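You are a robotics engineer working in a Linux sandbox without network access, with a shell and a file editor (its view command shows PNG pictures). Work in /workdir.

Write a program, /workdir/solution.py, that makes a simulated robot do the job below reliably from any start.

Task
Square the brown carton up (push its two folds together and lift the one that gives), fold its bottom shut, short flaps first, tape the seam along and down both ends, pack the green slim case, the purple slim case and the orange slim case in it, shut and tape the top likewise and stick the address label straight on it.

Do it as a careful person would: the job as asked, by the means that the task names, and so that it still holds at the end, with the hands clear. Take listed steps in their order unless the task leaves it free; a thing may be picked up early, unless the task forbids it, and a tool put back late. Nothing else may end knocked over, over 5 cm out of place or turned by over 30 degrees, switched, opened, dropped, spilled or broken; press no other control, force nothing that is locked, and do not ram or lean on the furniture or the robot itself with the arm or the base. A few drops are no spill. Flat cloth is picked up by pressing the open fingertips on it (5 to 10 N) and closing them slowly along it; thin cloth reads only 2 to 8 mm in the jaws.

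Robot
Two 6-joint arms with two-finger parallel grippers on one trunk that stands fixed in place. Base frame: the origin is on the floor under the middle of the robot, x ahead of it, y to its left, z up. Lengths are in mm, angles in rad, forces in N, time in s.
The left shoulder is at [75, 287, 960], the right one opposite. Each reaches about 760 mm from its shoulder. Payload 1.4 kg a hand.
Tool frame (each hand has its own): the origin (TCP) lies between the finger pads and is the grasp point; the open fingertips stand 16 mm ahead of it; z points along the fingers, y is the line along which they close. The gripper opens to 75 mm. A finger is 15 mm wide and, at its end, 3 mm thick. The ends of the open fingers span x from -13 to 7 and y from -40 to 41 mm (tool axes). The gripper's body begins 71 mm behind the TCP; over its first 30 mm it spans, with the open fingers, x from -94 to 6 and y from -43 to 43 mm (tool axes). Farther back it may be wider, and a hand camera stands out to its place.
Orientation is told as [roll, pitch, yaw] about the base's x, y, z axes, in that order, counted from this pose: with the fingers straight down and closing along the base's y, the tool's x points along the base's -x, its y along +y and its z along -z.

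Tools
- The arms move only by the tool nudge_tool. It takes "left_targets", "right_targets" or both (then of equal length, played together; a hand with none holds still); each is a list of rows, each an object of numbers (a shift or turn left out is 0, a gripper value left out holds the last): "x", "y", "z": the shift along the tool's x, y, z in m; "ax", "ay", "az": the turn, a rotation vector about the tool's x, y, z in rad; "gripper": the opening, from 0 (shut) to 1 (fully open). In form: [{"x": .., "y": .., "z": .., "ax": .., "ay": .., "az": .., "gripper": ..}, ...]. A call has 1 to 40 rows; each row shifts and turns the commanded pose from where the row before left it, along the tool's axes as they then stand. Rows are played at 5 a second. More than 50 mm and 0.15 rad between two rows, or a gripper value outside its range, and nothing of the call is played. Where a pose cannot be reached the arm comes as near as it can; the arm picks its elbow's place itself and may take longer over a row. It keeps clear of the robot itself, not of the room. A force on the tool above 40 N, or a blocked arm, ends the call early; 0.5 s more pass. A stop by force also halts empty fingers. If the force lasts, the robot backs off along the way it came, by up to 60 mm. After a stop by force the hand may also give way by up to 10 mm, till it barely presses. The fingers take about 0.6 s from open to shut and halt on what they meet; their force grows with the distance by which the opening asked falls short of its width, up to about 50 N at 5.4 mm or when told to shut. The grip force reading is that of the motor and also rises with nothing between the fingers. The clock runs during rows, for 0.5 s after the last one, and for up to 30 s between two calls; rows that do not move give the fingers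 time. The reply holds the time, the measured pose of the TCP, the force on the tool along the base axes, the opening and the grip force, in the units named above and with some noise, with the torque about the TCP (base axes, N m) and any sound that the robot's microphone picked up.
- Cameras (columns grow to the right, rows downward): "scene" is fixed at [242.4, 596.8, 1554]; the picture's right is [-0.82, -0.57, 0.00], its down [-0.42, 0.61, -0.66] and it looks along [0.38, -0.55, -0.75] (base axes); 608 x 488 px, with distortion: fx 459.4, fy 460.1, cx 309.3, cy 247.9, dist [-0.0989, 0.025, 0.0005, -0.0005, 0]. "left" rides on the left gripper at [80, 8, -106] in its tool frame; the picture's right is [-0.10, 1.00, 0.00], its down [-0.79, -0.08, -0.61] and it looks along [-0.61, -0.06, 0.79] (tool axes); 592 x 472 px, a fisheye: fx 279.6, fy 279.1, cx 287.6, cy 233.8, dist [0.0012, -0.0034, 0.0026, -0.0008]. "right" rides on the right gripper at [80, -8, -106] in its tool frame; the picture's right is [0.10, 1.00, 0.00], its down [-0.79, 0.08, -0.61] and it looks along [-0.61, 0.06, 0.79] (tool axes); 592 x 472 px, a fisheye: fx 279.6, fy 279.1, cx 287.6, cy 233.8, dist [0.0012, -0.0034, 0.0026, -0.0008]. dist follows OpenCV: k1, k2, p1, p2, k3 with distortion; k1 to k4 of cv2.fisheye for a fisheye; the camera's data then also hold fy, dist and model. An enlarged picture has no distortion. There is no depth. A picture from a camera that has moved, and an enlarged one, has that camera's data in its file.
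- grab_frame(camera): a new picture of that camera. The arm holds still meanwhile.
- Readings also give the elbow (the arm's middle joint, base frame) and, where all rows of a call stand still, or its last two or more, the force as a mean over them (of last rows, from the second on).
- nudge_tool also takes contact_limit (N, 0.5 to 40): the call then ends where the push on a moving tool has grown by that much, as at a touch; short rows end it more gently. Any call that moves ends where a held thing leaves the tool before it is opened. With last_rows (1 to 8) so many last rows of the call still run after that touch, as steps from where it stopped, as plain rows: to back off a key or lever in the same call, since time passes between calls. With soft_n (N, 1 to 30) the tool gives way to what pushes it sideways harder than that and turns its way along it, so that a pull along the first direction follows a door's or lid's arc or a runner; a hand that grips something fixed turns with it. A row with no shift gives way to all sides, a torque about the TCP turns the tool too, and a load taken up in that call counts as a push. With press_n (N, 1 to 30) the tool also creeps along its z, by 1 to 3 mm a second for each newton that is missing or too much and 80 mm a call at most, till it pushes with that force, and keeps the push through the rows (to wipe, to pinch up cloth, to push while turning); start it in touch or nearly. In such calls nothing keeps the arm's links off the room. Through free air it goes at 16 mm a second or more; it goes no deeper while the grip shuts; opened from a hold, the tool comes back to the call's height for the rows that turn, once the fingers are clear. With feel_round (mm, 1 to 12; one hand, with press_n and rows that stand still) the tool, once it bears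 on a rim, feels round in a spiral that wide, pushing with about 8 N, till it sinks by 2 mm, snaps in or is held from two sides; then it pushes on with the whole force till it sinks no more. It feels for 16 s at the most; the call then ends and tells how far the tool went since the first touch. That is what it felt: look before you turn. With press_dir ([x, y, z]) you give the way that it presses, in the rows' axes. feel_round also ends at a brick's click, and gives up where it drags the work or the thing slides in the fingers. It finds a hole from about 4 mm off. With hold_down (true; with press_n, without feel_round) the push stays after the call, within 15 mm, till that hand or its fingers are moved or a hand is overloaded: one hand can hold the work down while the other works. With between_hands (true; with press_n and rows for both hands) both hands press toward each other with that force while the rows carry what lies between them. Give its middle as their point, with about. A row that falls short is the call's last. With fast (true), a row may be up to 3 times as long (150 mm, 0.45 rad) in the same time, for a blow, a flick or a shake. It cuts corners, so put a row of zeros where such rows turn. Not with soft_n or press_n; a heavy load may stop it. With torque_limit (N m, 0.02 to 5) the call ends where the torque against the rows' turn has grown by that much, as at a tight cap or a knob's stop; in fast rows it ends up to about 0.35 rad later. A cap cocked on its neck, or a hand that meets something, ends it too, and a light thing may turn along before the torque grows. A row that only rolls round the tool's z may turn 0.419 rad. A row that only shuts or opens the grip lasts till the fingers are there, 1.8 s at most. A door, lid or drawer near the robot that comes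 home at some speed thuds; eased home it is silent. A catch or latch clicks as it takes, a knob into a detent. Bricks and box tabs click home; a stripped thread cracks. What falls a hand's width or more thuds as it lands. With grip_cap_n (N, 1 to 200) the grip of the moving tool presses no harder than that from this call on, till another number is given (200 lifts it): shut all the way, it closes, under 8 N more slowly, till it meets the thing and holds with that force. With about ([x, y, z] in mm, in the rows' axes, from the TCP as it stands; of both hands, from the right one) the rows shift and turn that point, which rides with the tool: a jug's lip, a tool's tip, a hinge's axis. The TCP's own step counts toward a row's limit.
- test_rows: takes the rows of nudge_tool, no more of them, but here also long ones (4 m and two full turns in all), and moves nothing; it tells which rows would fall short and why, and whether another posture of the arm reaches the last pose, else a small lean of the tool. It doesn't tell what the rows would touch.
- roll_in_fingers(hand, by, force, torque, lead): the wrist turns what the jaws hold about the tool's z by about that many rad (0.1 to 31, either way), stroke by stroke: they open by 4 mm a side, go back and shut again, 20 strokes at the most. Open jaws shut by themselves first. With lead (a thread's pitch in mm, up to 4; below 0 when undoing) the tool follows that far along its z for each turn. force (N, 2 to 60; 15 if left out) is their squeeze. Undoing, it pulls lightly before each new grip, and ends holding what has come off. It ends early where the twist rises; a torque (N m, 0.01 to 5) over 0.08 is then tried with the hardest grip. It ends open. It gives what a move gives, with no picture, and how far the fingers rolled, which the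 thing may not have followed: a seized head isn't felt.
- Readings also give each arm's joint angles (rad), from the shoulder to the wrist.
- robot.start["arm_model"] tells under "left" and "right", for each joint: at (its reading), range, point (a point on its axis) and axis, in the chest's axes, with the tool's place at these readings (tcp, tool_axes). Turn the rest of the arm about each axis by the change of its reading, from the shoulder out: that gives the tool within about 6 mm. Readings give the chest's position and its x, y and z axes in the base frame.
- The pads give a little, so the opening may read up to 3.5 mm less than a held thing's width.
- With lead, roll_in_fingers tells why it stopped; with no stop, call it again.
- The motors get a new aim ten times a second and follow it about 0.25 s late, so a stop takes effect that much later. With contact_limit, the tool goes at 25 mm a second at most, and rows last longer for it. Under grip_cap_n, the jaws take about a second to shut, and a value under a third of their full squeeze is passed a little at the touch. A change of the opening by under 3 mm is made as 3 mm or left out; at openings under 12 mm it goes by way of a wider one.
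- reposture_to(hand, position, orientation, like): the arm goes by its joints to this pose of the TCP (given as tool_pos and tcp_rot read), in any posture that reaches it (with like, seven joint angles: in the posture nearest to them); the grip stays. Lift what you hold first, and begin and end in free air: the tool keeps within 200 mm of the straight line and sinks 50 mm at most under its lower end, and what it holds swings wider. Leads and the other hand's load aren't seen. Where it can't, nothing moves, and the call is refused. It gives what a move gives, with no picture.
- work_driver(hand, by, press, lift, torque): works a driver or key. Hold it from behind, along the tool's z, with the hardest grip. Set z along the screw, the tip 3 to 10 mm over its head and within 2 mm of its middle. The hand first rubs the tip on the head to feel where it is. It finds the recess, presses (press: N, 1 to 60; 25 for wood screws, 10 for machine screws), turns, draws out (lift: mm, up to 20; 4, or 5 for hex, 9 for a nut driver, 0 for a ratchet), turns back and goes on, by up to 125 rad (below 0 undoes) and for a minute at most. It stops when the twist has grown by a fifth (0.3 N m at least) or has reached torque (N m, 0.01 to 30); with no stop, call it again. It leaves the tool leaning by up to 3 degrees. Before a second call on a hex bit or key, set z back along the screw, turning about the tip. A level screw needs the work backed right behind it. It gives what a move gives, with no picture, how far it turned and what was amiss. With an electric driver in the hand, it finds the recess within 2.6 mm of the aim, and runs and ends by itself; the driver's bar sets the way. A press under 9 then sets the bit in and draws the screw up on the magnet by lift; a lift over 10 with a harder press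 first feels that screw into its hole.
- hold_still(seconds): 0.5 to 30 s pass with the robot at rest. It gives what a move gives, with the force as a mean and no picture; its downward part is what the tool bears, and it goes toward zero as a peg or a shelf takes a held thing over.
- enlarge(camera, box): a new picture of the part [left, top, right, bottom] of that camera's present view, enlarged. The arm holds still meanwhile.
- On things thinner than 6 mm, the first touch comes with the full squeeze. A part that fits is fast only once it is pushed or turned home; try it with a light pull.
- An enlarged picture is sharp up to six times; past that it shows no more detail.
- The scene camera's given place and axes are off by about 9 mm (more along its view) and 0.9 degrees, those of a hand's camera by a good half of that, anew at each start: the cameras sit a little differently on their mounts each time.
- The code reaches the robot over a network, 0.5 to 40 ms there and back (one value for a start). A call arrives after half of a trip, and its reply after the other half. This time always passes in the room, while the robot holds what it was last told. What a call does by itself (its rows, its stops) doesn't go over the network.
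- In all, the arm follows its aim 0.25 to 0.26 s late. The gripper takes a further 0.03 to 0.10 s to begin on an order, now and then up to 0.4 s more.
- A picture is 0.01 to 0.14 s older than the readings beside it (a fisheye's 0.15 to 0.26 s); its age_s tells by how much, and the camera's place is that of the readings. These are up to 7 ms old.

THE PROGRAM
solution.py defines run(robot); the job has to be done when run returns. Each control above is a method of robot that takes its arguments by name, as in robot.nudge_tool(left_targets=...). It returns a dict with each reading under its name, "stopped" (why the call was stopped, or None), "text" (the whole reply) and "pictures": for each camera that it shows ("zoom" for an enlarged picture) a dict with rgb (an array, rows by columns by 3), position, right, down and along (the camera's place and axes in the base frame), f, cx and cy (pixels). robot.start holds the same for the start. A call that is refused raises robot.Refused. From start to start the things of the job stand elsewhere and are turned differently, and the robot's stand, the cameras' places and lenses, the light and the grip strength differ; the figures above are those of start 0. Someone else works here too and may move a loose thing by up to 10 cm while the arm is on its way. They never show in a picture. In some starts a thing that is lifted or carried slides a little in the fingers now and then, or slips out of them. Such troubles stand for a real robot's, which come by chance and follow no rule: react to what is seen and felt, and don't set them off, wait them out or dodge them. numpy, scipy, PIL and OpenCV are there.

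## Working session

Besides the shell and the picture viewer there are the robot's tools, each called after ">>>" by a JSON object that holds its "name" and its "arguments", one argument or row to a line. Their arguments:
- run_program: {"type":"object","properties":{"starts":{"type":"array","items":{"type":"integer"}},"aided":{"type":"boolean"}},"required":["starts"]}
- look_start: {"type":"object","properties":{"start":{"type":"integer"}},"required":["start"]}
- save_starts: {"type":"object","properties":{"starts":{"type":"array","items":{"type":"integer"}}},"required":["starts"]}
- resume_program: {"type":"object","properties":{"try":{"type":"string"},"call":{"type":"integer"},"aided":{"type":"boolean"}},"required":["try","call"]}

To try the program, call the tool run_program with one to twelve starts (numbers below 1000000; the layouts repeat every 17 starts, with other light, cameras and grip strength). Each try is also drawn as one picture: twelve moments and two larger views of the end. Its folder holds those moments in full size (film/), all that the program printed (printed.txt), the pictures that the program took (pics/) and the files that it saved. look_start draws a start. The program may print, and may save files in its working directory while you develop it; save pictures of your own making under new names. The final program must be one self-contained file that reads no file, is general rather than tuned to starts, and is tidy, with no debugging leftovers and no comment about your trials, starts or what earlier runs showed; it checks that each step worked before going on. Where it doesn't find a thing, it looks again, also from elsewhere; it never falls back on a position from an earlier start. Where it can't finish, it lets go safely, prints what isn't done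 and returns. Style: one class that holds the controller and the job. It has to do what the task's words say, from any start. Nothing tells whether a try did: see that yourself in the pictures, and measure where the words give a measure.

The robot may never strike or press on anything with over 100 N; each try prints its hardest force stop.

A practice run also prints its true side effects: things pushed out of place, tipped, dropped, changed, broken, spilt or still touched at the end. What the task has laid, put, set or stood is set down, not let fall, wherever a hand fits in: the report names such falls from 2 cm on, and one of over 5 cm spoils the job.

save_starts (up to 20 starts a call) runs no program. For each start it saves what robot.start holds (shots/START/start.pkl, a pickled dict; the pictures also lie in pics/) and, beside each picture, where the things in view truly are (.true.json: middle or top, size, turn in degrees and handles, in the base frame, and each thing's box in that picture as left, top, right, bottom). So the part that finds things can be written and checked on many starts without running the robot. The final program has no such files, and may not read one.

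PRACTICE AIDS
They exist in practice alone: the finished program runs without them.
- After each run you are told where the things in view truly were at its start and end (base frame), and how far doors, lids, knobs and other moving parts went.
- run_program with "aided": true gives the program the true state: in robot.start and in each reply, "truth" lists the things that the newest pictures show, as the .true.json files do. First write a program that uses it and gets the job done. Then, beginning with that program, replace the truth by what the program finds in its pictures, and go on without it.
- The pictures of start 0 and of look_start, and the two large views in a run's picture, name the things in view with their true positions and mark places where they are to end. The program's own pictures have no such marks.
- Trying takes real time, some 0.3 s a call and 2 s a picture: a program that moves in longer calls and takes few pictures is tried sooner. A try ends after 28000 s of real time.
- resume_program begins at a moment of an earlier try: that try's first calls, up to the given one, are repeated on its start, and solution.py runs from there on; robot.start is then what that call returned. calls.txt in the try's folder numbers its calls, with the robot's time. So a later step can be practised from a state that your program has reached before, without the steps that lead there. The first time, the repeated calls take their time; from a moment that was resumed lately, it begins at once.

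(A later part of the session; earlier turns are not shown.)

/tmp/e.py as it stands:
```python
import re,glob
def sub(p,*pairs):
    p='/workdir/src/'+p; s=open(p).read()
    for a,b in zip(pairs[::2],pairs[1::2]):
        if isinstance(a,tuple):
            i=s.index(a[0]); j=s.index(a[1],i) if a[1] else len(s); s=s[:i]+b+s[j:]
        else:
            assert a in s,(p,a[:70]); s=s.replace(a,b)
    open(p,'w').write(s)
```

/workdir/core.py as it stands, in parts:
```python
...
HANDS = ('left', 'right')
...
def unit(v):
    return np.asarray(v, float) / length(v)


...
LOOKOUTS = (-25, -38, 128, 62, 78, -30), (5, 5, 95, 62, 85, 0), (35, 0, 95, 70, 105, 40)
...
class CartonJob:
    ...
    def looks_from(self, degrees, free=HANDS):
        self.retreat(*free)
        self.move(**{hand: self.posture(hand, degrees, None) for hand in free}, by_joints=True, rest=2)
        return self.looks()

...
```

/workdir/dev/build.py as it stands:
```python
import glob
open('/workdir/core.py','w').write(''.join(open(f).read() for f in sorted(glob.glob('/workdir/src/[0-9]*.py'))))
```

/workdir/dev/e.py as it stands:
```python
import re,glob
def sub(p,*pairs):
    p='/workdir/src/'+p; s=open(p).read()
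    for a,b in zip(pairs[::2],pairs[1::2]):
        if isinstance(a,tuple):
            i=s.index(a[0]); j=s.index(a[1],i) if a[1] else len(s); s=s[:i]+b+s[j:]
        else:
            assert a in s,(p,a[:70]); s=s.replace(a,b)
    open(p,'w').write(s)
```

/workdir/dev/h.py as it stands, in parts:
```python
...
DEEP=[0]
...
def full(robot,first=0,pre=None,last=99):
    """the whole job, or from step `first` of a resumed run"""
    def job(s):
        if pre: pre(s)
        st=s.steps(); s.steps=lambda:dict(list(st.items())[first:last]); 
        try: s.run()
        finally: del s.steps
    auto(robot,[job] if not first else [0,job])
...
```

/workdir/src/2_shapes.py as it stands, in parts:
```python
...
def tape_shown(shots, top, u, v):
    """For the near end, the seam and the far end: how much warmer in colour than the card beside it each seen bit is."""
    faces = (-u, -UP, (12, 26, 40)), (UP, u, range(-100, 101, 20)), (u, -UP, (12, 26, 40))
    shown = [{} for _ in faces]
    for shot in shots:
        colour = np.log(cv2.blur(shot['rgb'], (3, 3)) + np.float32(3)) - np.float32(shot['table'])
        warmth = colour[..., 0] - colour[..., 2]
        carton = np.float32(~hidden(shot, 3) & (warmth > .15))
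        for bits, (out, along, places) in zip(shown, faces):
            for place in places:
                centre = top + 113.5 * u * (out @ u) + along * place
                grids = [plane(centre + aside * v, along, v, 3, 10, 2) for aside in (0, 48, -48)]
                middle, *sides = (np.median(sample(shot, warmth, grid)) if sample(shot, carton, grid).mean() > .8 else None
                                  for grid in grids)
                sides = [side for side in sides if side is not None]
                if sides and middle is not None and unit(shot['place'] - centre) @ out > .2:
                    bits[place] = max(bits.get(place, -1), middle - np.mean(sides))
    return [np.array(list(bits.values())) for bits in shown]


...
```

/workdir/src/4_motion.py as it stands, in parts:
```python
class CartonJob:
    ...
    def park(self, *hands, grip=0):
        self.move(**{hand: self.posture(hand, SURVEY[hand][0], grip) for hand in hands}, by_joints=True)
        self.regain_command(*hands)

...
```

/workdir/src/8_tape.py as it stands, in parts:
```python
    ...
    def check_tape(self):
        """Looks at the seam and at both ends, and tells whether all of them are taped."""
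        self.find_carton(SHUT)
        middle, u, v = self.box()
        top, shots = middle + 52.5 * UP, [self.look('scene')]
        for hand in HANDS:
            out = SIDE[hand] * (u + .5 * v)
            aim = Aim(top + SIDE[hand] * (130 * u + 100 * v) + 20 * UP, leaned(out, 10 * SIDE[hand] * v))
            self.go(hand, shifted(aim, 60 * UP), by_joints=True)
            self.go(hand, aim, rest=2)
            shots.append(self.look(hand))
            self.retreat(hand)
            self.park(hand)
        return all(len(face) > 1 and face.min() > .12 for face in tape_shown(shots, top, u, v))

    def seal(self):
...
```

```bash
cd /workdir/dev; nproc; free -g | head -2; python3 - <<'E'
from e import *
sub('2_shapes.py',"if sides and middle is not None and unit(shot['place'] - centre) @ out > .2:","if sides and middle is not None and unit(shot['place'] - centre) @ out > .2 + .4 * out[2]:")
E
cd ..; python3 dev/build.py; python3 dev/tp.py 103_start17:0135 103_start19 103_start9 103_start6; cd dev; time python3 fd.py 0 1 2 2>&1 | tail -40
```

```text
2
               total        used        free      shared  buff/cache   available
Mem:               3           0           3           0           0           3
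103_start17 0 418 True [0.98 0.98 0.95] [0.48 0.68 0.66 0.67 0.66 0.66 0.66 0.67 0.67 0.67 0.7 ] [0.31 0.29 0.28]
103_start17 1 851 False [0.9  0.94 0.88] [0.68 0.68 0.67 0.68 0.68 0.68 0.67 0.68 0.67 0.7 ] [0.29 0.26 0.24]
103_start17 3 1029 False [0.9  0.9  0.91] [0.48 0.67 0.67 0.67 0.67 0.67 0.66 0.68 0.68 0.69] [0.29 0.26 0.24]
103_start17 5 1203 False [0.91 0.89 0.91] [0.39 0.67 0.67 0.68 0.67 0.67 0.68 0.67 0.68 0.7 ] [0.28 0.24 0.22]
103_start19 0 392 True [1.   0.93 0.91] [] [0.4  0.35 0.33]
103_start9 0 426 False [1.01 0.93 0.68] [] [0.35 0.3  0.29]
103_start9 1 456 False [0.91 0.88 0.7 ] [] [0.36 0.3  0.3 ]
103_start9 2 599 False [0.98 0.94 0.7 ] [] [0.33 0.3  0.29]
103_start9 3 629 False [0.93 0.85 0.56] [] [0.34 0.3  0.3 ]
103_start9 4 794 False [0.96 0.94 0.53] [] [0.34 0.3  0.3 ]
103_start9 5 824 True [0.93 0.95 0.86] [] [0.36 0.31 0.3 ]
103_start9 6 1230 True [0.97 0.86 0.81] [0.69 0.66 0.65 0.66 0.67 0.65 0.66 0.66 0.66 0.67] [0.32 0.28 0.26]
103_start6 0 413 True [0.93 0.87 0.85] [0.63 0.63 0.64 0.61 0.6  0.59 0.59 0.6  0.62 0.61 0.63] [0.29 0.25 0.25]
103_start6 1 832 True [0.87 0.83 0.81] [0.63 0.62 0.63 0.61 0.61 0.61 0.59 0.59 0.6  0.6  0.62] [0.28 0.24 0.22]
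0 work[440,65,28] fold:1184/l/BOX=3 fold:1184/r/BOX=-1
1 work[385,65,23] square:993/l/tap=3 fold:1184/l/BOX=3 fold:1184/r/BOX=-4 turn_over:1471/l/slack=-4
2 work[385,65,23] fold:1184/l/BOX=3 fold:1184/r/BOX=-4 turn_over:1471/l/slack=-4
real	0m14.701s
user	0m21.361s
sys	0m0.991s
```

```bash
cd /workdir/dev; python3 - <<'E'
from e import *
sub('8_tape.py',"""        return all(len(face) > 1 and face.min() > .12 for face in tape_shown(shots, top, u, v))
""","""        if len(tape_shown(shots, top, u, v)[1]) < 6:
            shots += self.looks_from(LOOKOUTS[2])
            self.park(*HANDS)
        return all(len(face) > 1 and face.min() > .12 for face in tape_shown(shots, top, u, v))
""")
E
cd ..; python3 dev/build.py; cat > dev/sol_full.py <<'E'
import sys; sys.path.insert(0,'/workdir/dev')
from h import *
DEEP[0]=1
def run(robot):
    full(robot)
E
cp dev/sol_full.py solution.py; cd dev; python3 fd.py 3 4 5 6 7 8 9 10 11 12 13 14 15 16 2>&1 | cut -c1-400; df -h /workdir | tail -1
```

```text
3 work[418,65,26] square:991/l/tap=-1 square:993/l/tap=-4 square:995/l/tap=-4 square:1000/l/tap=-4 square:1020/l/tap=-3 square:1023/l/tap=1 fold:1184/l/BOX=3 fold:1184/r/BOX=1
4 work[391,65,24] square:991/l/tap=-1 square:993/l/tap=-4 square:995/l/tap=-1 square:1000/l/tap=0 square:1020/l/tap=0 fold:1184/l/BOX=3 fold:1184/r/BOX=0 turn_over:1474/l/slack=-4 draw_case:1532/r/BOX=12
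5 work[402,68,25] fold:1184/l/BOX=3 fold:1184/r/BOX=3 turn_over:1474/l/slack=-2
6 work[385,65,23] fold:1184/l/BOX=3 fold:1184/r/BOX=-4 turn_over:1474/l/slack=-4
7 work[385,65,23] square:991/l/tap=1 square:993/l/tap=-1 square:995/l/tap=2 fold:1184/l/BOX=3 fold:1184/r/BOX=-4 turn_over:1474/l/slack=-4
8 work[385,110,23] drag_flat:953/r/slack=-1 drag_flat:957/r/slack=-7 drag_flat:959/r/slack=-4 fold:1184/l/BOX=3 fold:1184/r/BOX=0 draw_case:1532/r/BOX=-45 draw_case:1542/r/BOX=-27 put_case:1580/r/BOX=-16 take_case:1558/r/BOX=15 tape_near_end:1369/l/slack=-2 tape_near_end:1371/l/slack=-3
9 work[385,65,23] fold:1184/l/BOX=3 fold:1184/r/BOX=-4 turn_over:1474/l/slack=-4
10 work[385,65,23] drag_flat:952/r/slack=-9 drag_flat:953/r/slack=-10 drag_flat:957/r/slack=-6 drag_flat:957/l/tap=-11 fold:1184/l/BOX=3 fold:1184/r/BOX=2 turn_over:1474/l/slack=-4
11 work[398,65,24] fold:1184/l/BOX=3 fold:1184/r/BOX=-3 turn_over:1474/l/slack=-3
12 work[388,65,23] square:993/l/tap=-4 square:995/l/tap=-4 square:1000/l/tap=-4 square:1020/l/tap=-3 fold:1184/l/BOX=3 fold:1184/r/BOX=3 turn_over:1474/l/slack=-4
13 work[409,65,25] fold:1184/l/BOX=3 fold:1184/r/BOX=-3 draw_case:1532/r/BOX=15
14 work[385,65,23] square:991/l/tap=0 square:993/l/tap=-5 square:995/l/tap=-4 square:1000/l/tap=-4 square:1020/l/tap=-3 fold:1184/l/BOX=3 fold:1184/r/BOX=-4 turn_over:1474/l/slack=-4
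15 work[385,100,23] square:993/l/tap=2 fold:1184/l/BOX=3 fold:1184/r/BOX=0 draw_case:1532/r/BOX=-18 draw_case:1542/r/BOX=-15 take_case:1558/r/BOX=7 put_case:1580/r/BOX=-46
16 work[440,65,28] fold:1184/l/BOX=3 fold:1184/r/BOX=-1
/dev/vda        252G   13G   69G  16% /
```

>>> {"name": "run_program", "arguments": {
  "starts": [35,36,37,41,45,46,48,50,47,38],
  "aided": true
}}

```text
start 35: the program ran to its end; ended at 1420 s after 996 calls; force stops 0; side effects: none; picture: runs/106_start35/film.png
truly, at the start (base frame, mm): brown carton middle [450.0, 197.0, 742.0], turned -86.0 degrees; green slim case middle [240.0, -240.0, 759.0], turned -87.0 degrees; brown carton inside top [405.0, 193.0, 828.0], turned -86.0 degrees; purple slim case middle [324.0, -247.0, 759.0], turned -86.0 degrees; orange slim case middle [419.0, -191.0, 759.0], turned -74.0 degrees; address label middle [542.0, -197.0, 815.0], turned -119.0 degrees; brown carton front bottom flap middle [356.0, 190.0, 742.0], turned to 0.0 degrees (shut 90.0, open 0.0); brown carton left bottom flap middle [358.0, 215.0, 749.0], turned to 0.0 degrees (shut 90.0, open 0.0); brown carton back bottom flap middle [369.0, 20.0, 752.0], turned to 0.0 degrees (shut 90.0, open 0.0); brown carton right bottom flap middle [375.0, -4.0, 745.0], turned to -0.0 degrees (shut 90.0, open 0.0); brown carton left wall middle [448.0, 222.0, 749.0], turned to 2.0 degrees (shut 90.0, open 0.0); brown carton back wall middle [462.0, 27.0, 752.0], turned to 178.0 degrees (shut 90.0, open 0.0); label feeder middle [565.0, -210.0, 777.0], turned -119.0 degrees; brown carton left top flap middle [537.0, 229.0, 749.0], turned to 0.0 degrees (shut 90.0, open 0.0); brown carton front top flap middle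 [543.0, 204.0, 742.0], turned to 0.0 degrees (shut 90.0, open 0.0); brown carton back top flap middle [556.0, 34.0, 752.0], turned to 0.0 degrees (shut 90.0, open 0.0)
truly, at the end (base frame, mm): brown carton middle [345.0, 129.0, 792.0], turned 22.0 degrees; address label middle [355.0, 96.0, 845.0], turned -70.0 degrees; brown carton left top flap middle [315.0, 23.0, 839.0], turned to 89.9 degrees (shut 90.0, open 0.0); brown carton back top flap middle [396.0, 9.0, 843.0], turned to 90.1 degrees (shut 90.0, open 0.0); brown carton left wall middle [275.0, 7.0, 792.0], turned to 89.4 degrees (shut 90.0, open 0.0); brown carton back wall middle [412.0, -31.0, 792.0], turned to 90.6 degrees (shut 90.0, open 0.0); label feeder middle [565.0, -210.0, 777.0], turned -119.0 degrees; brown carton front top flap middle [361.0, 89.0, 843.0], turned to 90.1 degrees (shut 90.0, open 0.0); red tape gun middle [512.0, 441.0, 769.0], turned 18.0 degrees; brown carton right top flap middle [442.0, 74.0, 839.0], turned to 89.9 degrees (shut 90.0, open 0.0)
truly, parts that move: brown carton front bottom flap turns from 90 (shut) to 0 (open) degrees: 0 at the start, -5.2 to 90.3 on the way, 90 at the end; brown carton left bottom flap turns from 90 (shut) to 0 (open) degrees: 0 at the start, -0.5 to 113.8 on the way, 89.7 at the end; brown carton back bottom flap turns from 90 (shut) to 0 (open) degrees: 0 at the start, -6.3 to 90.3 on the way, 90.1 at the end; brown carton right bottom flap turns from 90 (shut) to 0 (open) degrees: -0 at the start, -0 to 120.7 on the way, 89.8 at the end; brown carton left wall turns from 90 (shut) to 0 (open) degrees: 2 at the start, 2 to 135 on the way, 89.4 at the end; brown carton back wall turns from 90 (shut) to 0 (open) degrees: 178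 at the start, 45 to 178 on the way, 90.6 at the end; brown carton left top flap turns from 90 (shut) to 0 (open) degrees: 0 at the start, -0.4 to 118.2 on the way, 89.9 at the end; brown carton front top flap turns from 90 (shut) to 0 (open) degrees: 0 at the start, -5.9 to 90.3 on the way, 90.1 at the end
Trouble: the carton is not as it should be.
The carton is packed, taped and labelled.

start 36: the program ran to its end; ended at 609 s after 430 calls; force stops 0; side effects: none; picture: runs/106_start36/film.png
truly, at the start (base frame, mm): brown carton middle [356.0, 221.0, 742.0], turned -66.0 degrees; green slim case middle [278.0, -229.0, 759.0], turned -87.0 degrees; brown carton inside top [316.0, 202.0, 828.0], turned -66.0 degrees; purple slim case middle [351.0, -175.0, 759.0], turned -90.0 degrees; orange slim case middle [428.0, -169.0, 759.0], turned 81.0 degrees; address label middle [542.0, -159.0, 815.0], turned -107.0 degrees; brown carton front bottom flap middle [271.0, 182.0, 742.0], turned to 0.0 degrees (shut 90.0, open 0.0); brown carton back bottom flap middle [340.0, 27.0, 752.0], turned to 0.0 degrees (shut 90.0, open 0.0); brown carton left bottom flap middle [264.0, 206.0, 749.0], turned to 0.0 degrees (shut 90.0, open 0.0); brown carton back wall middle [426.0, 66.0, 752.0], turned to 178.0 degrees (shut 90.0, open 0.0); brown carton left wall middle [346.0, 243.0, 749.0], turned to 2.0 degrees (shut 90.0, open 0.0); brown carton left top flap middle [428.0, 280.0, 749.0], turned to 0.0 degrees (shut 90.0, open 0.0); brown carton front top flap middle [442.0, 259.0, 742.0], turned to 0.0 degrees (shut 90.0, open 0.0); brown carton back top flap middle [512.0, 104.0, 752.0], turned to 0.0 degrees (shut 90.0, open 0.0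); label feeder middle [566.0, -167.0, 777.0], turned -107.0 degrees; leaflet middle [690.0, 188.0, 873.0], turned -84.0 degrees
truly, at the end (base frame, mm): brown carton middle [344.0, 140.0, 876.0], turned -153.0 degrees; green slim case middle [278.0, -229.0, 759.0], turned -87.0 degrees; brown carton inside top [384.0, 62.0, 921.0], turned -153.0 degrees; purple slim case middle [351.0, -175.0, 759.0], turned -90.0 degrees; orange slim case middle [428.0, -169.0, 759.0], turned 81.0 degrees; address label middle [542.0, -159.0, 815.0], turned -107.0 degrees; brown carton right wall middle [284.0, 11.0, 876.0], turned to 89.8 degrees (shut 90.0, open 0.0); brown carton right bottom flap middle [322.0, 31.0, 925.0], turned to 87.3 degrees (shut 90.0, open 0.0); brown carton back bottom flap middle [408.0, 13.0, 956.0], turned to 48.4 degrees (shut 90.0, open 0.0); brown carton back wall middle [423.0, -15.0, 876.0], turned to 90.2 degrees (shut 90.0, open 0.0); brown carton right top flap middle [285.0, 12.0, 787.0], turned to 1.2 degrees (shut 90.0, open 0.0); brown carton back top flap middle [422.0, -14.0, 783.0], turned to 1.7 degrees (shut 90.0, open 0.0); brown carton front bottom flap middle [360.0, 109.0, 954.0], turned to 52.1 degrees (shut 90.0, open 0.0); brown carton left bottom flap middle [445.0, 93.0, 925.0], turned to 87.6 degrees (shut 90.0, open 0.0); red tape gun middle [426.0, 496.0, 769.0], turned -3.0 degrees; label feeder middle [566.0, -167.0, 777.0], turned -107.0 degrees
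truly, parts that move: brown carton front bottom flap turns from 90 (shut) to 0 (open) degrees: 0 at the start, -5.8 to 90.3 on the way, 52.1 at the end; brown carton back bottom flap turns from 90 (shut) to 0 (open) degrees: 0 at the start, -5.2 to 90.3 on the way, 48.4 at the end; brown carton left bottom flap turns from 90 (shut) to 0 (open) degrees: 0 at the start, 0 to 118.1 on the way, 87.6 at the end; brown carton back wall turns from 90 (shut) to 0 (open) degrees: 178 at the start, 48.4 to 178 on the way, 90.2 at the end; brown carton left wall turns from 90 (shut) to 0 (open) degrees: 2 at the start, 2 to 131.6 on the way, 89.8 at the end; brown carton left top flap turns from 90 (shut) to 0 (open) degrees: 0 at the start, 0 to 0 on the way, 0 at the end; brown carton front top flap turns from 90 (shut) to 0 (open) degrees: 0 at the start, -2.2 to 3.5 on the way, 0.1 at the end; brown carton back top flap turns from 90 (shut) to 0 (open) degrees: 0 at the start, -1.4 to 12 on the way, 1.7 at the end
Trouble: the carton is not as it should be.
Trouble: the carton is not as it should be.
Trouble: the carton is not as it should be.
Trouble: the carton is not as it should be.
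Not done: shutting and taping the bottom, turning the carton over, packing the cases, shutting and taping the top, sticking the label on.

start 37: the program ran to its end; ended at 1349 s after 947 calls; force stops 0; side effects: none; picture: runs/106_start37/film.png
truly, at the start (base frame, mm): brown carton middle [466.0, 136.0, 742.0], turned -83.0 degrees; green slim case middle [365.0, -257.0, 759.0], turned -88.0 degrees; brown carton inside top [422.0, 130.0, 828.0], turned -83.0 degrees; purple slim case middle [467.0, -264.0, 759.0], turned -88.0 degrees; orange slim case middle [626.0, -216.0, 759.0], turned 99.0 degrees; address label middle [720.0, -280.0, 815.0], turned -88.0 degrees; brown carton front bottom flap middle [373.0, 124.0, 742.0], turned to 0.0 degrees (shut 90.0, open 0.0); brown carton left bottom flap middle [374.0, 150.0, 749.0], turned to 0.0 degrees (shut 90.0, open 0.0); brown carton back bottom flap middle [393.0, -44.0, 752.0], turned to 0.0 degrees (shut 90.0, open 0.0); brown carton left wall middle [463.0, 161.0, 749.0], turned to 2.0 degrees (shut 90.0, open 0.0); brown carton back wall middle [487.0, -33.0, 752.0], turned to 178.0 degrees (shut 90.0, open 0.0); brown carton left top flap middle [552.0, 172.0, 749.0], turned to 0.0 degrees (shut 90.0, open 0.0); brown carton front top flap middle [559.0, 147.0, 742.0], turned to 0.0 degrees (shut 90.0, open 0.0); brown carton back top flap middle [580.0, -22.0, 752.0], turned to 0.0 degrees (shut 90.0, open 0.0)
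truly, at the end (base frame, mm): brown carton middle [369.0, 138.0, 792.0], turned 26.0 degrees; address label middle [389.0, 98.0, 845.0], turned -64.0 degrees; brown carton left top flap middle [346.0, 30.0, 839.0], turned to 89.9 degrees (shut 90.0, open 0.0); brown carton left wall middle [307.0, 10.0, 792.0], turned to 89.9 degrees (shut 90.0, open 0.0); brown carton back top flap middle [427.0, 21.0, 843.0], turned to 90.1 degrees (shut 90.0, open 0.0); brown carton back wall middle [446.0, -18.0, 792.0], turned to 90.1 degrees (shut 90.0, open 0.0); brown carton front top flap middle [388.0, 99.0, 843.0], turned to 90.2 degrees (shut 90.0, open 0.0); red tape gun middle [508.0, 389.0, 769.0], turned 16.0 degrees; brown carton right top flap middle [469.0, 91.0, 839.0], turned to 89.9 degrees (shut 90.0, open 0.0)
truly, parts that move: brown carton front bottom flap turns from 90 (shut) to 0 (open) degrees: 0 at the start, -5.9 to 90.3 on the way, 90 at the end; brown carton left bottom flap turns from 90 (shut) to 0 (open) degrees: 0 at the start, -0.4 to 114.3 on the way, 89.7 at the end; brown carton back bottom flap turns from 90 (shut) to 0 (open) degrees: 0 at the start, -6 to 90.3 on the way, 90 at the end; brown carton left wall turns from 90 (shut) to 0 (open) degrees: 2 at the start, 2 to 135 on the way, 89.9 at the end; brown carton back wall turns from 90 (shut) to 0 (open) degrees: 178 at the start, 45 to 178 on the way, 90.1 at the end; brown carton left top flap turns from 90 (shut) to 0 (open) degrees: 0 at the start, -0.7 to 117.9 on the way, 89.9 at the end; brown carton front top flap turns from 90 (shut) to 0 (open) degrees: 0 at the start, -6.1 to 90.3 on the way, 90.2 at the end; brown carton back top flap turns from 90 (shut) to 0 (open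) degrees: 0 at the start, -6.1 to 90.3 on the way, 90.1 at the end
Trouble: a fingertip slipped off its fold.
The carton is packed, taped and labelled.

start 41: the program ran to its end; ended at 1364 s after 997 calls; force stops 0; side effects: parcel label is still touched; picture: runs/106_start41/film.png
truly, at the start (base frame, mm): brown carton middle [429.0, 213.0, 742.0], turned -95.0 degrees; green slim case middle [267.0, -225.0, 759.0], turned -90.0 degrees; brown carton inside top [385.0, 217.0, 828.0], turned -95.0 degrees; purple slim case middle [351.0, -225.0, 759.0], turned -90.0 degrees; orange slim case middle [435.0, -225.0, 759.0], turned -90.0 degrees; address label middle [555.0, -230.0, 815.0], turned -90.0 degrees; brown carton back bottom flap middle [320.0, 53.0, 752.0], turned to 0.0 degrees (shut 90.0, open 0.0); brown carton front bottom flap middle [336.0, 222.0, 742.0], turned to 0.0 degrees (shut 90.0, open 0.0); brown carton right bottom flap middle [322.0, 28.0, 745.0], turned to -0.0 degrees (shut 90.0, open 0.0); brown carton left bottom flap middle [342.0, 247.0, 749.0], turned to 0.0 degrees (shut 90.0, open 0.0); brown carton back wall middle [413.0, 44.0, 752.0], turned to 178.0 degrees (shut 90.0, open 0.0); brown carton left wall middle [432.0, 238.0, 749.0], turned to 2.0 degrees (shut 90.0, open 0.0); brown carton back top flap middle [507.0, 35.0, 752.0], turned to 0.0 degrees (shut 90.0, open 0.0); brown carton front top flap middle [523.0, 204.0, 742.0], turned to 0.0 degrees (shut 90.0, open 0.0); brown carton left top flap middle [521.0, 230.0, 749.0], turned to 0.0 degrees (shut 90.0, open 0.0); label feeder middle [581.0, -230.0, 777.0], turned -90.0 degrees
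truly, at the end (base frame, mm): brown carton middle [355.0, 139.0, 792.0], turned 24.0 degrees; address label middle [266.0, -244.0, 969.0], turned -173.0 degrees; brown carton left top flap middle [328.0, 32.0, 839.0], turned to 89.9 degrees (shut 90.0, open 0.0); red tape gun middle [415.0, 436.0, 769.0], turned 11.0 degrees; brown carton left wall middle [289.0, 14.0, 792.0], turned to 89.8 degrees (shut 90.0, open 0.0); brown carton back top flap middle [409.0, 20.0, 843.0], turned to 90.2 degrees (shut 90.0, open 0.0); brown carton back wall middle [426.0, -20.0, 792.0], turned to 90.2 degrees (shut 90.0, open 0.0); label feeder middle [581.0, -230.0, 777.0], turned -90.0 degrees; brown carton front top flap middle [373.0, 99.0, 843.0], turned to 90.2 degrees (shut 90.0, open 0.0); brown carton right top flap middle [454.0, 87.0, 839.0], turned to 89.9 degrees (shut 90.0, open 0.0)
truly, parts that move: brown carton back bottom flap turns from 90 (shut) to 0 (open) degrees: 0 at the start, -7 to 90.3 on the way, 90 at the end; brown carton front bottom flap turns from 90 (shut) to 0 (open) degrees: 0 at the start, -5.9 to 90.3 on the way, 90 at the end; brown carton right bottom flap turns from 90 (shut) to 0 (open) degrees: -0 at the start, -0.9 to 122.6 on the way, 89.8 at the end; brown carton left bottom flap turns from 90 (shut) to 0 (open) degrees: 0 at the start, -0.9 to 115.2 on the way, 89.7 at the end; brown carton back wall turns from 90 (shut) to 0 (open) degrees: 178 at the start, 45.3 to 178 on the way, 90.2 at the end; brown carton left wall turns from 90 (shut) to 0 (open) degrees: 2 at the start, 2 to 134.7 on the way, 89.8 at the end; brown carton back top flap turns from 90 (shut) to 0 (open) degrees: 0 at the start, -6.7 to 90.3 on the way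, 90.2 at the end; brown carton front top flap turns from 90 (shut) to 0 (open) degrees: 0 at the start, -7.5 to 90.3 on the way, 90.2 at the end
Trouble: the label is not in the fingers.
Trouble: the address label was not found.
Trouble: reposture_to was refused: it found no way there; nothing moved.
Trouble in letting go: reposture_to was refused: it found no way there; nothing moved.
Trouble in letting go: reposture_to was refused: it found no way there; nothing moved.
Trouble in letting go: an arm could not reach its place.
Trouble: an arm could not reach its place.
Not done: sticking the label on.

start 45: the program ran to its end; ended at 1460 s after 1040 calls; force stops 0; side effects: none; picture: runs/106_start45/film.png
truly, at the start (base frame, mm): brown carton middle [562.0, 230.0, 742.0], turned -108.0 degrees; green slim case middle [343.0, -229.0, 759.0], turned -107.0 degrees; brown carton inside top [519.0, 244.0, 828.0], turned -108.0 degrees; purple slim case middle [451.0, -175.0, 759.0], turned -90.0 degrees; orange slim case middle [535.0, -175.0, 759.0], turned -90.0 degrees; address label middle [655.0, -180.0, 815.0], turned -90.0 degrees; brown carton back bottom flap middle [421.0, 97.0, 752.0], turned to 0.0 degrees (shut 90.0, open 0.0); brown carton right bottom flap middle [417.0, 72.0, 745.0], turned to -0.0 degrees (shut 90.0, open 0.0); brown carton front bottom flap middle [472.0, 259.0, 742.0], turned to 0.0 degrees (shut 90.0, open 0.0); brown carton left bottom flap middle [484.0, 281.0, 749.0], turned to 0.0 degrees (shut 90.0, open 0.0); brown carton right wall middle [503.0, 44.0, 745.0], turned to 2.0 degrees (shut 90.0, open 0.0); brown carton back wall middle [511.0, 68.0, 752.0], turned to 178.0 degrees (shut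 90.0, open 0.0); brown carton left wall middle [569.0, 254.0, 749.0], turned to 2.0 degrees (shut 90.0, open 0.0); brown carton back top flap middle [600.0, 40.0, 752.0], turned to 0.0 degrees (shut 90.0, open 0.0); label feeder middle [681.0, -180.0, 777.0], turned -90.0 degrees
truly, at the end (base frame, mm): brown carton middle [352.0, 152.0, 792.0], turned 24.0 degrees; address label middle [377.0, 111.0, 845.0], turned -68.0 degrees; brown carton left top flap middle [324.0, 45.0, 839.0], turned to 89.9 degrees (shut 90.0, open 0.0); brown carton back top flap middle [405.0, 33.0, 843.0], turned to 90.1 degrees (shut 90.0, open 0.0); brown carton left wall middle [285.0, 27.0, 792.0], turned to 90.0 degrees (shut 90.0, open 0.0); brown carton back wall middle [423.0, -6.0, 792.0], turned to 90.0 degrees (shut 90.0, open 0.0); brown carton front top flap middle [369.0, 113.0, 843.0], turned to 90.2 degrees (shut 90.0, open 0.0); brown carton right top flap middle [450.0, 101.0, 839.0], turned to 89.9 degrees (shut 90.0, open 0.0); red tape gun middle [509.0, 482.0, 769.0], turned 11.0 degrees
truly, parts that move: brown carton back bottom flap turns from 90 (shut) to 0 (open) degrees: 0 at the start, -4.8 to 90.3 on the way, 90 at the end; brown carton right bottom flap turns from 90 (shut) to 0 (open) degrees: -0 at the start, -0 to 122 on the way, 89.7 at the end; brown carton front bottom flap turns from 90 (shut) to 0 (open) degrees: 0 at the start, -6.2 to 90.3 on the way, 90 at the end; brown carton left bottom flap turns from 90 (shut) to 0 (open) degrees: 0 at the start, -0.7 to 113.8 on the way, 89.7 at the end; brown carton right wall turns from 90 (shut) to 0 (open) degrees: 2 at the start, 2 to 135 on the way, 90 at the end; brown carton back wall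 turns from 90 (shut) to 0 (open) degrees: 178 at the start, 45 to 178 on the way, 90 at the end; brown carton left wall turns from 90 (shut) to 0 (open) degrees: 2 at the start, 2 to 135 on the way, 90 at the end; brown carton back top flap turns from 90 (shut) to 0 (open) degrees: 0 at the start, -5.5 to 90.3 on the way, 90.1 at the end
Trouble: the arms were stopped: stopped in row 1 (left hand): the held thing left the tool; the commanded pose is now the measured one.
The carton is packed, taped and labelled.

start 46: the program ran to its end; ended at 851 s after 627 calls; force stops 0; side effects: none; picture: runs/106_start46/film.png
truly, at the start (base frame, mm): brown carton middle [471.0, 208.0, 742.0], turned -73.0 degrees; green slim case middle [318.0, -255.0, 759.0], turned 87.0 degrees; brown carton inside top [428.0, 195.0, 828.0], turned -73.0 degrees; purple slim case middle [437.0, -316.0, 759.0], turned -121.0 degrees; orange slim case middle [492.0, -133.0, 759.0], turned 26.0 degrees; address label middle [651.0, -179.0, 815.0], turned -50.0 degrees; brown carton left bottom flap middle [378.0, 206.0, 749.0], turned to 0.0 degrees (shut 90.0, open 0.0); brown carton front bottom flap middle [381.0, 181.0, 742.0], turned to 0.0 degrees (shut 90.0, open 0.0); brown carton back bottom flap middle [431.0, 18.0, 752.0], turned to 0.0 degrees (shut 90.0, open 0.0); brown carton left wall middle [464.0, 232.0, 749.0], turned to 2.0 degrees (shut 90.0, open 0.0); brown carton right bottom flap middle [442.0, -5.0, 745.0], turned to -0.0 degrees (shut 90.0, open 0.0); brown carton back wall middle [520.0, 45.0, 752.0], turned to 178.0 degrees (shut 90.0, open 0.0); brown carton left top flap middle [550.0, 258.0, 749.0], turned to 0.0 degrees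 (shut 90.0, open 0.0); brown carton front top flap middle [561.0, 235.0, 742.0], turned to 0.0 degrees (shut 90.0, open 0.0); brown carton back top flap middle [610.0, 73.0, 752.0], turned to 0.0 degrees (shut 90.0, open 0.0)
truly, at the end (base frame, mm): brown carton middle [373.0, 115.0, 876.0], turned -161.0 degrees; green slim case middle [318.0, -255.0, 759.0], turned 87.0 degrees; brown carton inside top [401.0, 33.0, 921.0], turned -161.0 degrees; purple slim case middle [437.0, -316.0, 759.0], turned -121.0 degrees; orange slim case middle [492.0, -133.0, 759.0], turned 26.0 degrees; address label middle [651.0, -179.0, 815.0], turned -50.0 degrees; brown carton back bottom flap middle [419.0, -18.0, 955.0], turned to 49.8 degrees (shut 90.0, open 0.0); brown carton right bottom flap middle [336.0, 11.0, 925.0], turned to 87.6 degrees (shut 90.0, open 0.0); brown carton right wall middle [295.0, -3.0, 876.0], turned to 90.1 degrees (shut 90.0, open 0.0); brown carton back wall middle [429.0, -49.0, 876.0], turned to 89.9 degrees (shut 90.0, open 0.0); brown carton right top flap middle [296.0, -2.0, 787.0], turned to 1.1 degrees (shut 90.0, open 0.0); brown carton back top flap middle [429.0, -48.0, 783.0], turned to 2.2 degrees (shut 90.0, open 0.0); brown carton front bottom flap middle [384.0, 83.0, 953.0], turned to 52.8 degrees (shut 90.0, open 0.0); brown carton left bottom flap middle [466.0, 55.0, 925.0], turned to 87.4 degrees (shut 90.0, open 0.0); red tape gun middle [493.0, 498.0, 769.0], turned 19.0 degrees; brown carton left wall middle [507.0, 69.0, 876.0], turned to 90.1 degrees (shut 90.0, open 0.0)
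truly, parts that move: brown carton left bottom flap turns from 90 (shut) to 0 (open) degrees: 0 at the start, 0 to 115.3 on the way, 87.4 at the end; brown carton front bottom flap turns from 90 (shut) to 0 (open) degrees: 0 at the start, -7.5 to 90.3 on the way, 52.8 at the end; brown carton back bottom flap turns from 90 (shut) to 0 (open) degrees: 0 at the start, -6.8 to 90.3 on the way, 49.8 at the end; brown carton left wall turns from 90 (shut) to 0 (open) degrees: 2 at the start, 2 to 132.9 on the way, 90.1 at the end; brown carton right bottom flap turns from 90 (shut) to 0 (open) degrees: -0 at the start, -0.2 to 120.3 on the way, 87.6 at the end; brown carton back wall turns from 90 (shut) to 0 (open) degrees: 178 at the start, 47.1 to 178 on the way, 89.9 at the end; brown carton left top flap turns from 90 (shut) to 0 (open) degrees: 0 at the start, 0 to 0 on the way, 0 at the end; brown carton front top flap turns from 90 (shut) to 0 (open) degrees: 0 at the start, -2.4 to 5.7 on the way, 1.3 at the end
Trouble: the carton is not as it should be.
Trouble: the carton is not as it should be.
Trouble: the carton is not as it should be.
Trouble: the carton is not as it should be.
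Not done: shutting and taping the bottom, turning the carton over, packing the cases, shutting and taping the top, sticking the label on.

start 48: the program ran to its end; ended at 1365 s after 968 calls; force stops 0; side effects: none; picture: runs/106_start48/film.png
truly, at the start (base frame, mm): brown carton middle [473.0, 176.0, 742.0], turned -102.0 degrees; green slim case middle [363.0, -171.0, 759.0], turned 84.0 degrees; brown carton inside top [429.0, 185.0, 828.0], turned -102.0 degrees; purple slim case middle [458.0, -237.0, 759.0], turned -85.0 degrees; orange slim case middle [533.0, -243.0, 759.0], turned -90.0 degrees; address label middle [629.0, -176.0, 815.0], turned -72.0 degrees; brown carton back bottom flap middle [346.0, 29.0, 752.0], turned to 0.0 degrees (shut 90.0, open 0.0); brown carton front bottom flap middle [381.0, 195.0, 742.0], turned to 0.0 degrees (shut 90.0, open 0.0); brown carton left bottom flap middle [390.0, 219.0, 749.0], turned to 0.0 degrees (shut 90.0, open 0.0); brown carton right bottom flap middle [344.0, 4.0, 745.0], turned to -0.0 degrees (shut 90.0, open 0.0); brown carton back wall middle [438.0, 10.0, 752.0], turned to 178.0 degrees (shut 90.0, open 0.0); brown carton left wall middle [478.0, 200.0, 749.0], turned to 2.0 degrees (shut 90.0, open 0.0); brown carton back top flap middle [529.0, -10.0, 752.0], turned to 0.0 degrees (shut 90.0, open 0.0); brown carton left top flap middle [566.0, 182.0, 749.0], turned to 0.0 degrees (shut 90.0, open 0.0); brown carton front top flap middle [565.0, 156.0, 742.0], turned to 0.0 degrees (shut 90.0, open 0.0); label feeder middle [654.0, -168.0, 777.0], turned -72.0 degrees
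truly, at the end (base frame, mm): brown carton middle [343.0, 142.0, 792.0], turned 25.0 degrees; address label middle [365.0, 96.0, 845.0], turned -66.0 degrees; brown carton left top flap middle [318.0, 34.0, 839.0], turned to 89.9 degrees (shut 90.0, open 0.0); brown carton left wall middle [279.0, 16.0, 792.0], turned to 89.5 degrees (shut 90.0, open 0.0); brown carton back top flap middle [399.0, 24.0, 843.0], turned to 90.1 degrees (shut 90.0, open 0.0); brown carton back wall middle [418.0, -15.0, 792.0], turned to 90.5 degrees (shut 90.0, open 0.0); brown carton front top flap middle [361.0, 102.0, 843.0], turned to 90.1 degrees (shut 90.0, open 0.0); brown carton right top flap middle [442.0, 92.0, 839.0], turned to 89.9 degrees (shut 90.0, open 0.0)
truly, parts that move: brown carton back bottom flap turns from 90 (shut) to 0 (open) degrees: 0 at the start, -5.8 to 90.3 on the way, 90.1 at the end; brown carton front bottom flap turns from 90 (shut) to 0 (open) degrees: 0 at the start, -5.5 to 90.3 on the way, 90 at the end; brown carton left bottom flap turns from 90 (shut) to 0 (open) degrees: 0 at the start, -0.2 to 116.1 on the way, 89.7 at the end; brown carton right bottom flap turns from 90 (shut) to 0 (open) degrees: -0 at the start, -0 to 122.8 on the way, 89.9 at the end; brown carton back wall turns from 90 (shut) to 0 (open) degrees: 178 at the start, 45 to 178 on the way, 90.5 at the end; brown carton left wall turns from 90 (shut) to 0 (open) degrees: 2 at the start, 2 to 135 on the way, 89.5 at the end; brown carton back top flap turns from 90 (shut) to 0 (open) degrees: 0 at the start, -5.9 to 90.3 on the way, 90.1 at the end; brown carton left top flap turns from 90 (shut) to 0 (open) degrees: 0 at the start, -1.9 to 119.5 on the way, 89.9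 at the end
The carton is packed, taped and labelled.

start 50: the program ran to its end; ended at 959 s after 649 calls; force stops 0; side effects: none; picture: runs/106_start50/film.png
truly, at the start (base frame, mm): brown carton middle [485.0, 185.0, 742.0], turned -90.0 degrees; green slim case middle [367.0, -225.0, 759.0], turned -90.0 degrees; brown carton inside top [440.0, 185.0, 828.0], turned -90.0 degrees; purple slim case middle [451.0, -225.0, 759.0], turned -90.0 degrees; orange slim case middle [535.0, -225.0, 759.0], turned -90.0 degrees; address label middle [655.0, -230.0, 815.0], turned -90.0 degrees; brown carton back bottom flap middle [391.0, 15.0, 752.0], turned to 0.0 degrees (shut 90.0, open 0.0); brown carton right bottom flap middle [395.0, -10.0, 745.0], turned to -0.0 degrees (shut 90.0, open 0.0); brown carton front bottom flap middle [391.0, 185.0, 742.0], turned to 0.0 degrees (shut 90.0, open 0.0); brown carton left bottom flap middle [395.0, 210.0, 749.0], turned to 0.0 degrees (shut 90.0, open 0.0); brown carton right wall middle [485.0, -10.0, 745.0], turned to 2.0 degrees (shut 90.0, open 0.0); brown carton back wall middle [485.0, 15.0, 752.0], turned to 178.0 degrees (shut 90.0, open 0.0); brown carton left wall middle [485.0, 210.0, 749.0], turned to 2.0 degrees (shut 90.0, open 0.0); brown carton back top flap middle [579.0, 15.0, 752.0], turned to 0.0 degrees (shut 90.0, open 0.0); label feeder middle [681.0, -230.0, 777.0], turned -90.0 degrees; brown carton front top flap middle [579.0, 185.0, 742.0], turned to 0.0 degrees (shut 90.0, open 0.0)
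truly, at the end (base frame, mm): brown carton middle [400.0, 114.0, 876.0], turned -153.0 degrees; green slim case middle [367.0, -225.0, 759.0], turned -90.0 degrees; brown carton inside top [439.0, 37.0, 921.0], turned -153.0 degrees; purple slim case middle [451.0, -225.0, 759.0], turned -90.0 degrees; orange slim case middle [535.0, -225.0, 759.0], turned -90.0 degrees; address label middle [655.0, -230.0, 815.0], turned -90.0 degrees; brown carton right wall middle [340.0, -14.0, 876.0], turned to 90.3 degrees (shut 90.0, open 0.0); brown carton right bottom flap middle [379.0, 6.0, 925.0], turned to 87.8 degrees (shut 90.0, open 0.0); brown carton back bottom flap middle [465.0, -12.0, 956.0], turned to 47.6 degrees (shut 90.0, open 0.0); brown carton back wall middle [480.0, -40.0, 876.0], turned to 89.7 degrees (shut 90.0, open 0.0); brown carton right top flap middle [341.0, -14.0, 787.0], turned to 1.1 degrees (shut 90.0, open 0.0); brown carton front bottom flap middle [415.0, 83.0, 953.0], turned to 53.1 degrees (shut 90.0, open 0.0); brown carton back top flap middle [479.0, -39.0, 783.0], turned to 1.7 degrees (shut 90.0, open 0.0); brown carton left bottom flap middle [501.0, 68.0, 925.0], turned to 87.4 degrees (shut 90.0, open 0.0); red tape gun middle [524.0, 436.0, 769.0], turned 10.0 degrees
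truly, parts that move: brown carton back bottom flap turns from 90 (shut) to 0 (open) degrees: 0 at the start, -5.8 to 90.3 on the way, 47.6 at the end; brown carton right bottom flap turns from 90 (shut) to 0 (open) degrees: -0 at the start, -0.7 to 128.6 on the way, 87.8 at the end; brown carton front bottom flap turns from 90 (shut) to 0 (open) degrees: 0 at the start, -5.9 to 90.3 on the way, 53.1 at the end; brown carton left bottom flap turns from 90 (shut) to 0 (open) degrees: 0 at the start, -0.8 to 118.3 on the way, 87.4 at the end; brown carton right wall turns from 90 (shut) to 0 (open) degrees: 2 at the start, 2 to 135 on the way, 90.3 at the end; brown carton back wall turns from 90 (shut) to 0 (open) degrees: 178 at the start, 45 to 178 on the way, 89.7 at the end; brown carton left wall turns from 90 (shut) to 0 (open) degrees: 2 at the start, 2 to 135 on the way, 90.3 at the end; brown carton back top flap turns from 90 (shut) to 0 (open) degrees: 0 at the start, -0.7 to 9.2 on the way, 1.7 at the end
Trouble: the arms were stopped: stopped in row 4 (left hand): the arm was blocked; the commanded pose is now the measured one.
Trouble: the arms were stopped: stopped in row 4 (left hand): the arm was blocked; the commanded pose is now the measured one.
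Trouble: the arms were stopped: stopped in row 4 (left hand): the arm was blocked; the commanded pose is now the measured one.
Trouble in letting go: the arms were stopped: stopped in row 6 (left hand): the arm was blocked; the commanded pose is now the measured one.
Trouble: the arms were stopped: stopped in row 4 (left hand): the arm was blocked; the commanded pose is now the measured one.
Not done: shutting and taping the bottom, turning the carton over, packing the cases, shutting and taping the top, sticking the label on.

start 47: the program ran to its end; ended at 1348 s after 956 calls; force stops 0; side effects: none; picture: runs/106_start47/film.png
truly, at the start (base frame, mm): brown carton middle [527.0, 230.0, 742.0], turned -101.0 degrees; green slim case middle [343.0, -290.0, 759.0], turned 97.0 degrees; brown carton inside top [483.0, 239.0, 828.0], turned -101.0 degrees; purple slim case middle [433.0, -161.0, 759.0], turned -79.0 degrees; orange slim case middle [541.0, -141.0, 759.0], turned -85.0 degrees; address label middle [626.0, -148.0, 815.0], turned -90.0 degrees; brown carton front bottom flap middle [435.0, 249.0, 742.0], turned to 0.0 degrees (shut 90.0, open 0.0); brown carton left bottom flap middle [443.0, 272.0, 749.0], turned to 0.0 degrees (shut 90.0, open 0.0); brown carton back bottom flap middle [401.0, 82.0, 752.0], turned to 0.0 degrees (shut 90.0, open 0.0); brown carton left wall middle [531.0, 255.0, 749.0], turned to 2.0 degrees (shut 90.0, open 0.0); brown carton back wall middle [493.0, 63.0, 752.0], turned to 178.0 degrees (shut 90.0, open 0.0); brown carton left top flap middle [620.0, 237.0, 749.0], turned to 0.0 degrees (shut 90.0, open 0.0); brown carton front top flap middle [618.0, 212.0, 742.0], turned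 to 0.0 degrees (shut 90.0, open 0.0); brown carton back top flap middle [585.0, 45.0, 752.0], turned to 0.0 degrees (shut 90.0, open 0.0); leaflet middle [807.0, 158.0, 873.0], turned -104.0 degrees
truly, at the end (base frame, mm): brown carton middle [370.0, 132.0, 792.0], turned 25.0 degrees; address label middle [388.0, 89.0, 845.0], turned -65.0 degrees; brown carton left top flap middle [346.0, 24.0, 839.0], turned to 89.9 degrees (shut 90.0, open 0.0); brown carton left wall middle [307.0, 5.0, 792.0], turned to 89.7 degrees (shut 90.0, open 0.0); brown carton back top flap middle [427.0, 14.0, 843.0], turned to 90.1 degrees (shut 90.0, open 0.0); brown carton back wall middle [445.0, -25.0, 792.0], turned to 90.3 degrees (shut 90.0, open 0.0); brown carton front top flap middle [389.0, 93.0, 843.0], turned to 90.1 degrees (shut 90.0, open 0.0); brown carton right top flap middle [470.0, 83.0, 839.0], turned to 89.9 degrees (shut 90.0, open 0.0)
truly, parts that move: brown carton front bottom flap turns from 90 (shut) to 0 (open) degrees: 0 at the start, -6 to 90.3 on the way, 90 at the end; brown carton left bottom flap turns from 90 (shut) to 0 (open) degrees: 0 at the start, -0.2 to 115.2 on the way, 89.7 at the end; brown carton back bottom flap turns from 90 (shut) to 0 (open) degrees: 0 at the start, -5.8 to 90.3 on the way, 90 at the end; brown carton left wall turns from 90 (shut) to 0 (open) degrees: 2 at the start, 2 to 133.7 on the way, 89.7 at the end; brown carton back wall turns from 90 (shut) to 0 (open) degrees: 178 at the start, 46.3 to 178 on the way, 90.3 at the end; brown carton left top flap turns from 90 (shut) to 0 (open) degrees: 0 at the start, -1.8 to 119 on the way, 89.9 at the end; brown carton front top flap turns from 90 (shut) to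 0 (open) degrees: 0 at the start, -6.1 to 90.3 on the way, 90.1 at the end; brown carton back top flap turns from 90 (shut) to 0 (open) degrees: 0 at the start, -6.2 to 90.3 on the way, 90.1 at the end
The carton is packed, taped and labelled.

start 38: the program ran to its end; ended at 1351 s after 961 calls; force stops 0; side effects: none; picture: runs/106_start38/film.png
truly, at the start (base frame, mm): brown carton middle [435.0, 235.0, 742.0], turned -90.0 degrees; green slim case middle [317.0, -175.0, 759.0], turned -90.0 degrees; brown carton inside top [390.0, 235.0, 828.0], turned -90.0 degrees; purple slim case middle [401.0, -175.0, 759.0], turned -90.0 degrees; orange slim case middle [485.0, -175.0, 759.0], turned -90.0 degrees; address label middle [605.0, -180.0, 815.0], turned -90.0 degrees; brown carton right bottom flap middle [345.0, 40.0, 745.0], turned to -0.0 degrees (shut 90.0, open 0.0); brown carton back bottom flap middle [341.0, 65.0, 752.0], turned to 0.0 degrees (shut 90.0, open 0.0); brown carton front bottom flap middle [341.0, 235.0, 742.0], turned to 0.0 degrees (shut 90.0, open 0.0); brown carton left bottom flap middle [345.0, 260.0, 749.0], turned to 0.0 degrees (shut 90.0, open 0.0); brown carton back wall middle [435.0, 65.0, 752.0], turned to 178.0 degrees (shut 90.0, open 0.0); brown carton left wall middle [435.0, 260.0, 749.0], turned to 2.0 degrees (shut 90.0, open 0.0); brown carton back top flap middle [529.0, 65.0, 752.0], turned to 0.0 degrees (shut 90.0, open 0.0); brown carton left top flap middle [525.0, 260.0, 749.0], turned to 0.0 degrees (shut 90.0, open 0.0); brown carton front top flap middle [529.0, 235.0, 742.0], turned to 0.0 degrees (shut 90.0, open 0.0); label feeder middle [631.0, -180.0, 777.0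], turned -90.0 degrees
truly, at the end (base frame, mm): brown carton middle [346.0, 135.0, 792.0], turned 24.0 degrees; address label middle [364.0, 95.0, 845.0], turned -65.0 degrees; brown carton left top flap middle [319.0, 28.0, 839.0], turned to 89.9 degrees (shut 90.0, open 0.0); brown carton left wall middle [280.0, 10.0, 792.0], turned to 89.7 degrees (shut 90.0, open 0.0); brown carton back top flap middle [400.0, 17.0, 843.0], turned to 89.7 degrees (shut 90.0, open 0.0); brown carton back wall middle [418.0, -23.0, 792.0], turned to 90.3 degrees (shut 90.0, open 0.0); red tape gun middle [469.0, 483.0, 769.0], turned 11.0 degrees; brown carton front top flap middle [363.0, 96.0, 843.0], turned to 90.1 degrees (shut 90.0, open 0.0); brown carton right top flap middle [444.0, 84.0, 839.0], turned to 89.9 degrees (shut 90.0, open 0.0)
truly, parts that move: brown carton right bottom flap turns from 90 (shut) to 0 (open) degrees: -0 at the start, -1.1 to 121 on the way, 89.8 at the end; brown carton back bottom flap turns from 90 (shut) to 0 (open) degrees: 0 at the start, -5.8 to 90.3 on the way, 90 at the end; brown carton front bottom flap turns from 90 (shut) to 0 (open) degrees: 0 at the start, -5.6 to 90.3 on the way, 90 at the end; brown carton left bottom flap turns from 90 (shut) to 0 (open) degrees: 0 at the start, -0.3 to 114.4 on the way, 89.7 at the end; brown carton back wall turns from 90 (shut) to 0 (open) degrees: 178 at the start, 45 to 178 on the way, 90.3 at the end; brown carton left wall turns from 90 (shut) to 0 (open) degrees: 2 at the start, 2 to 135 on the way, 89.7 at the end; brown carton back top flap turns from 90 (shut) to 0 (open) degrees: 0 at the start, -5.7 to 90.3 on the way, 89.7 at the end; brown carton left top flap turns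 from 90 (shut) to 0 (open) degrees: 0 at the start, -0.8 to 117.9 on the way, 89.9 at the end
Trouble: the arms were stopped: stopped in row 11 (left hand): the held thing left the tool; the commanded pose is now the measured one.
The carton is packed, taped and labelled.
```

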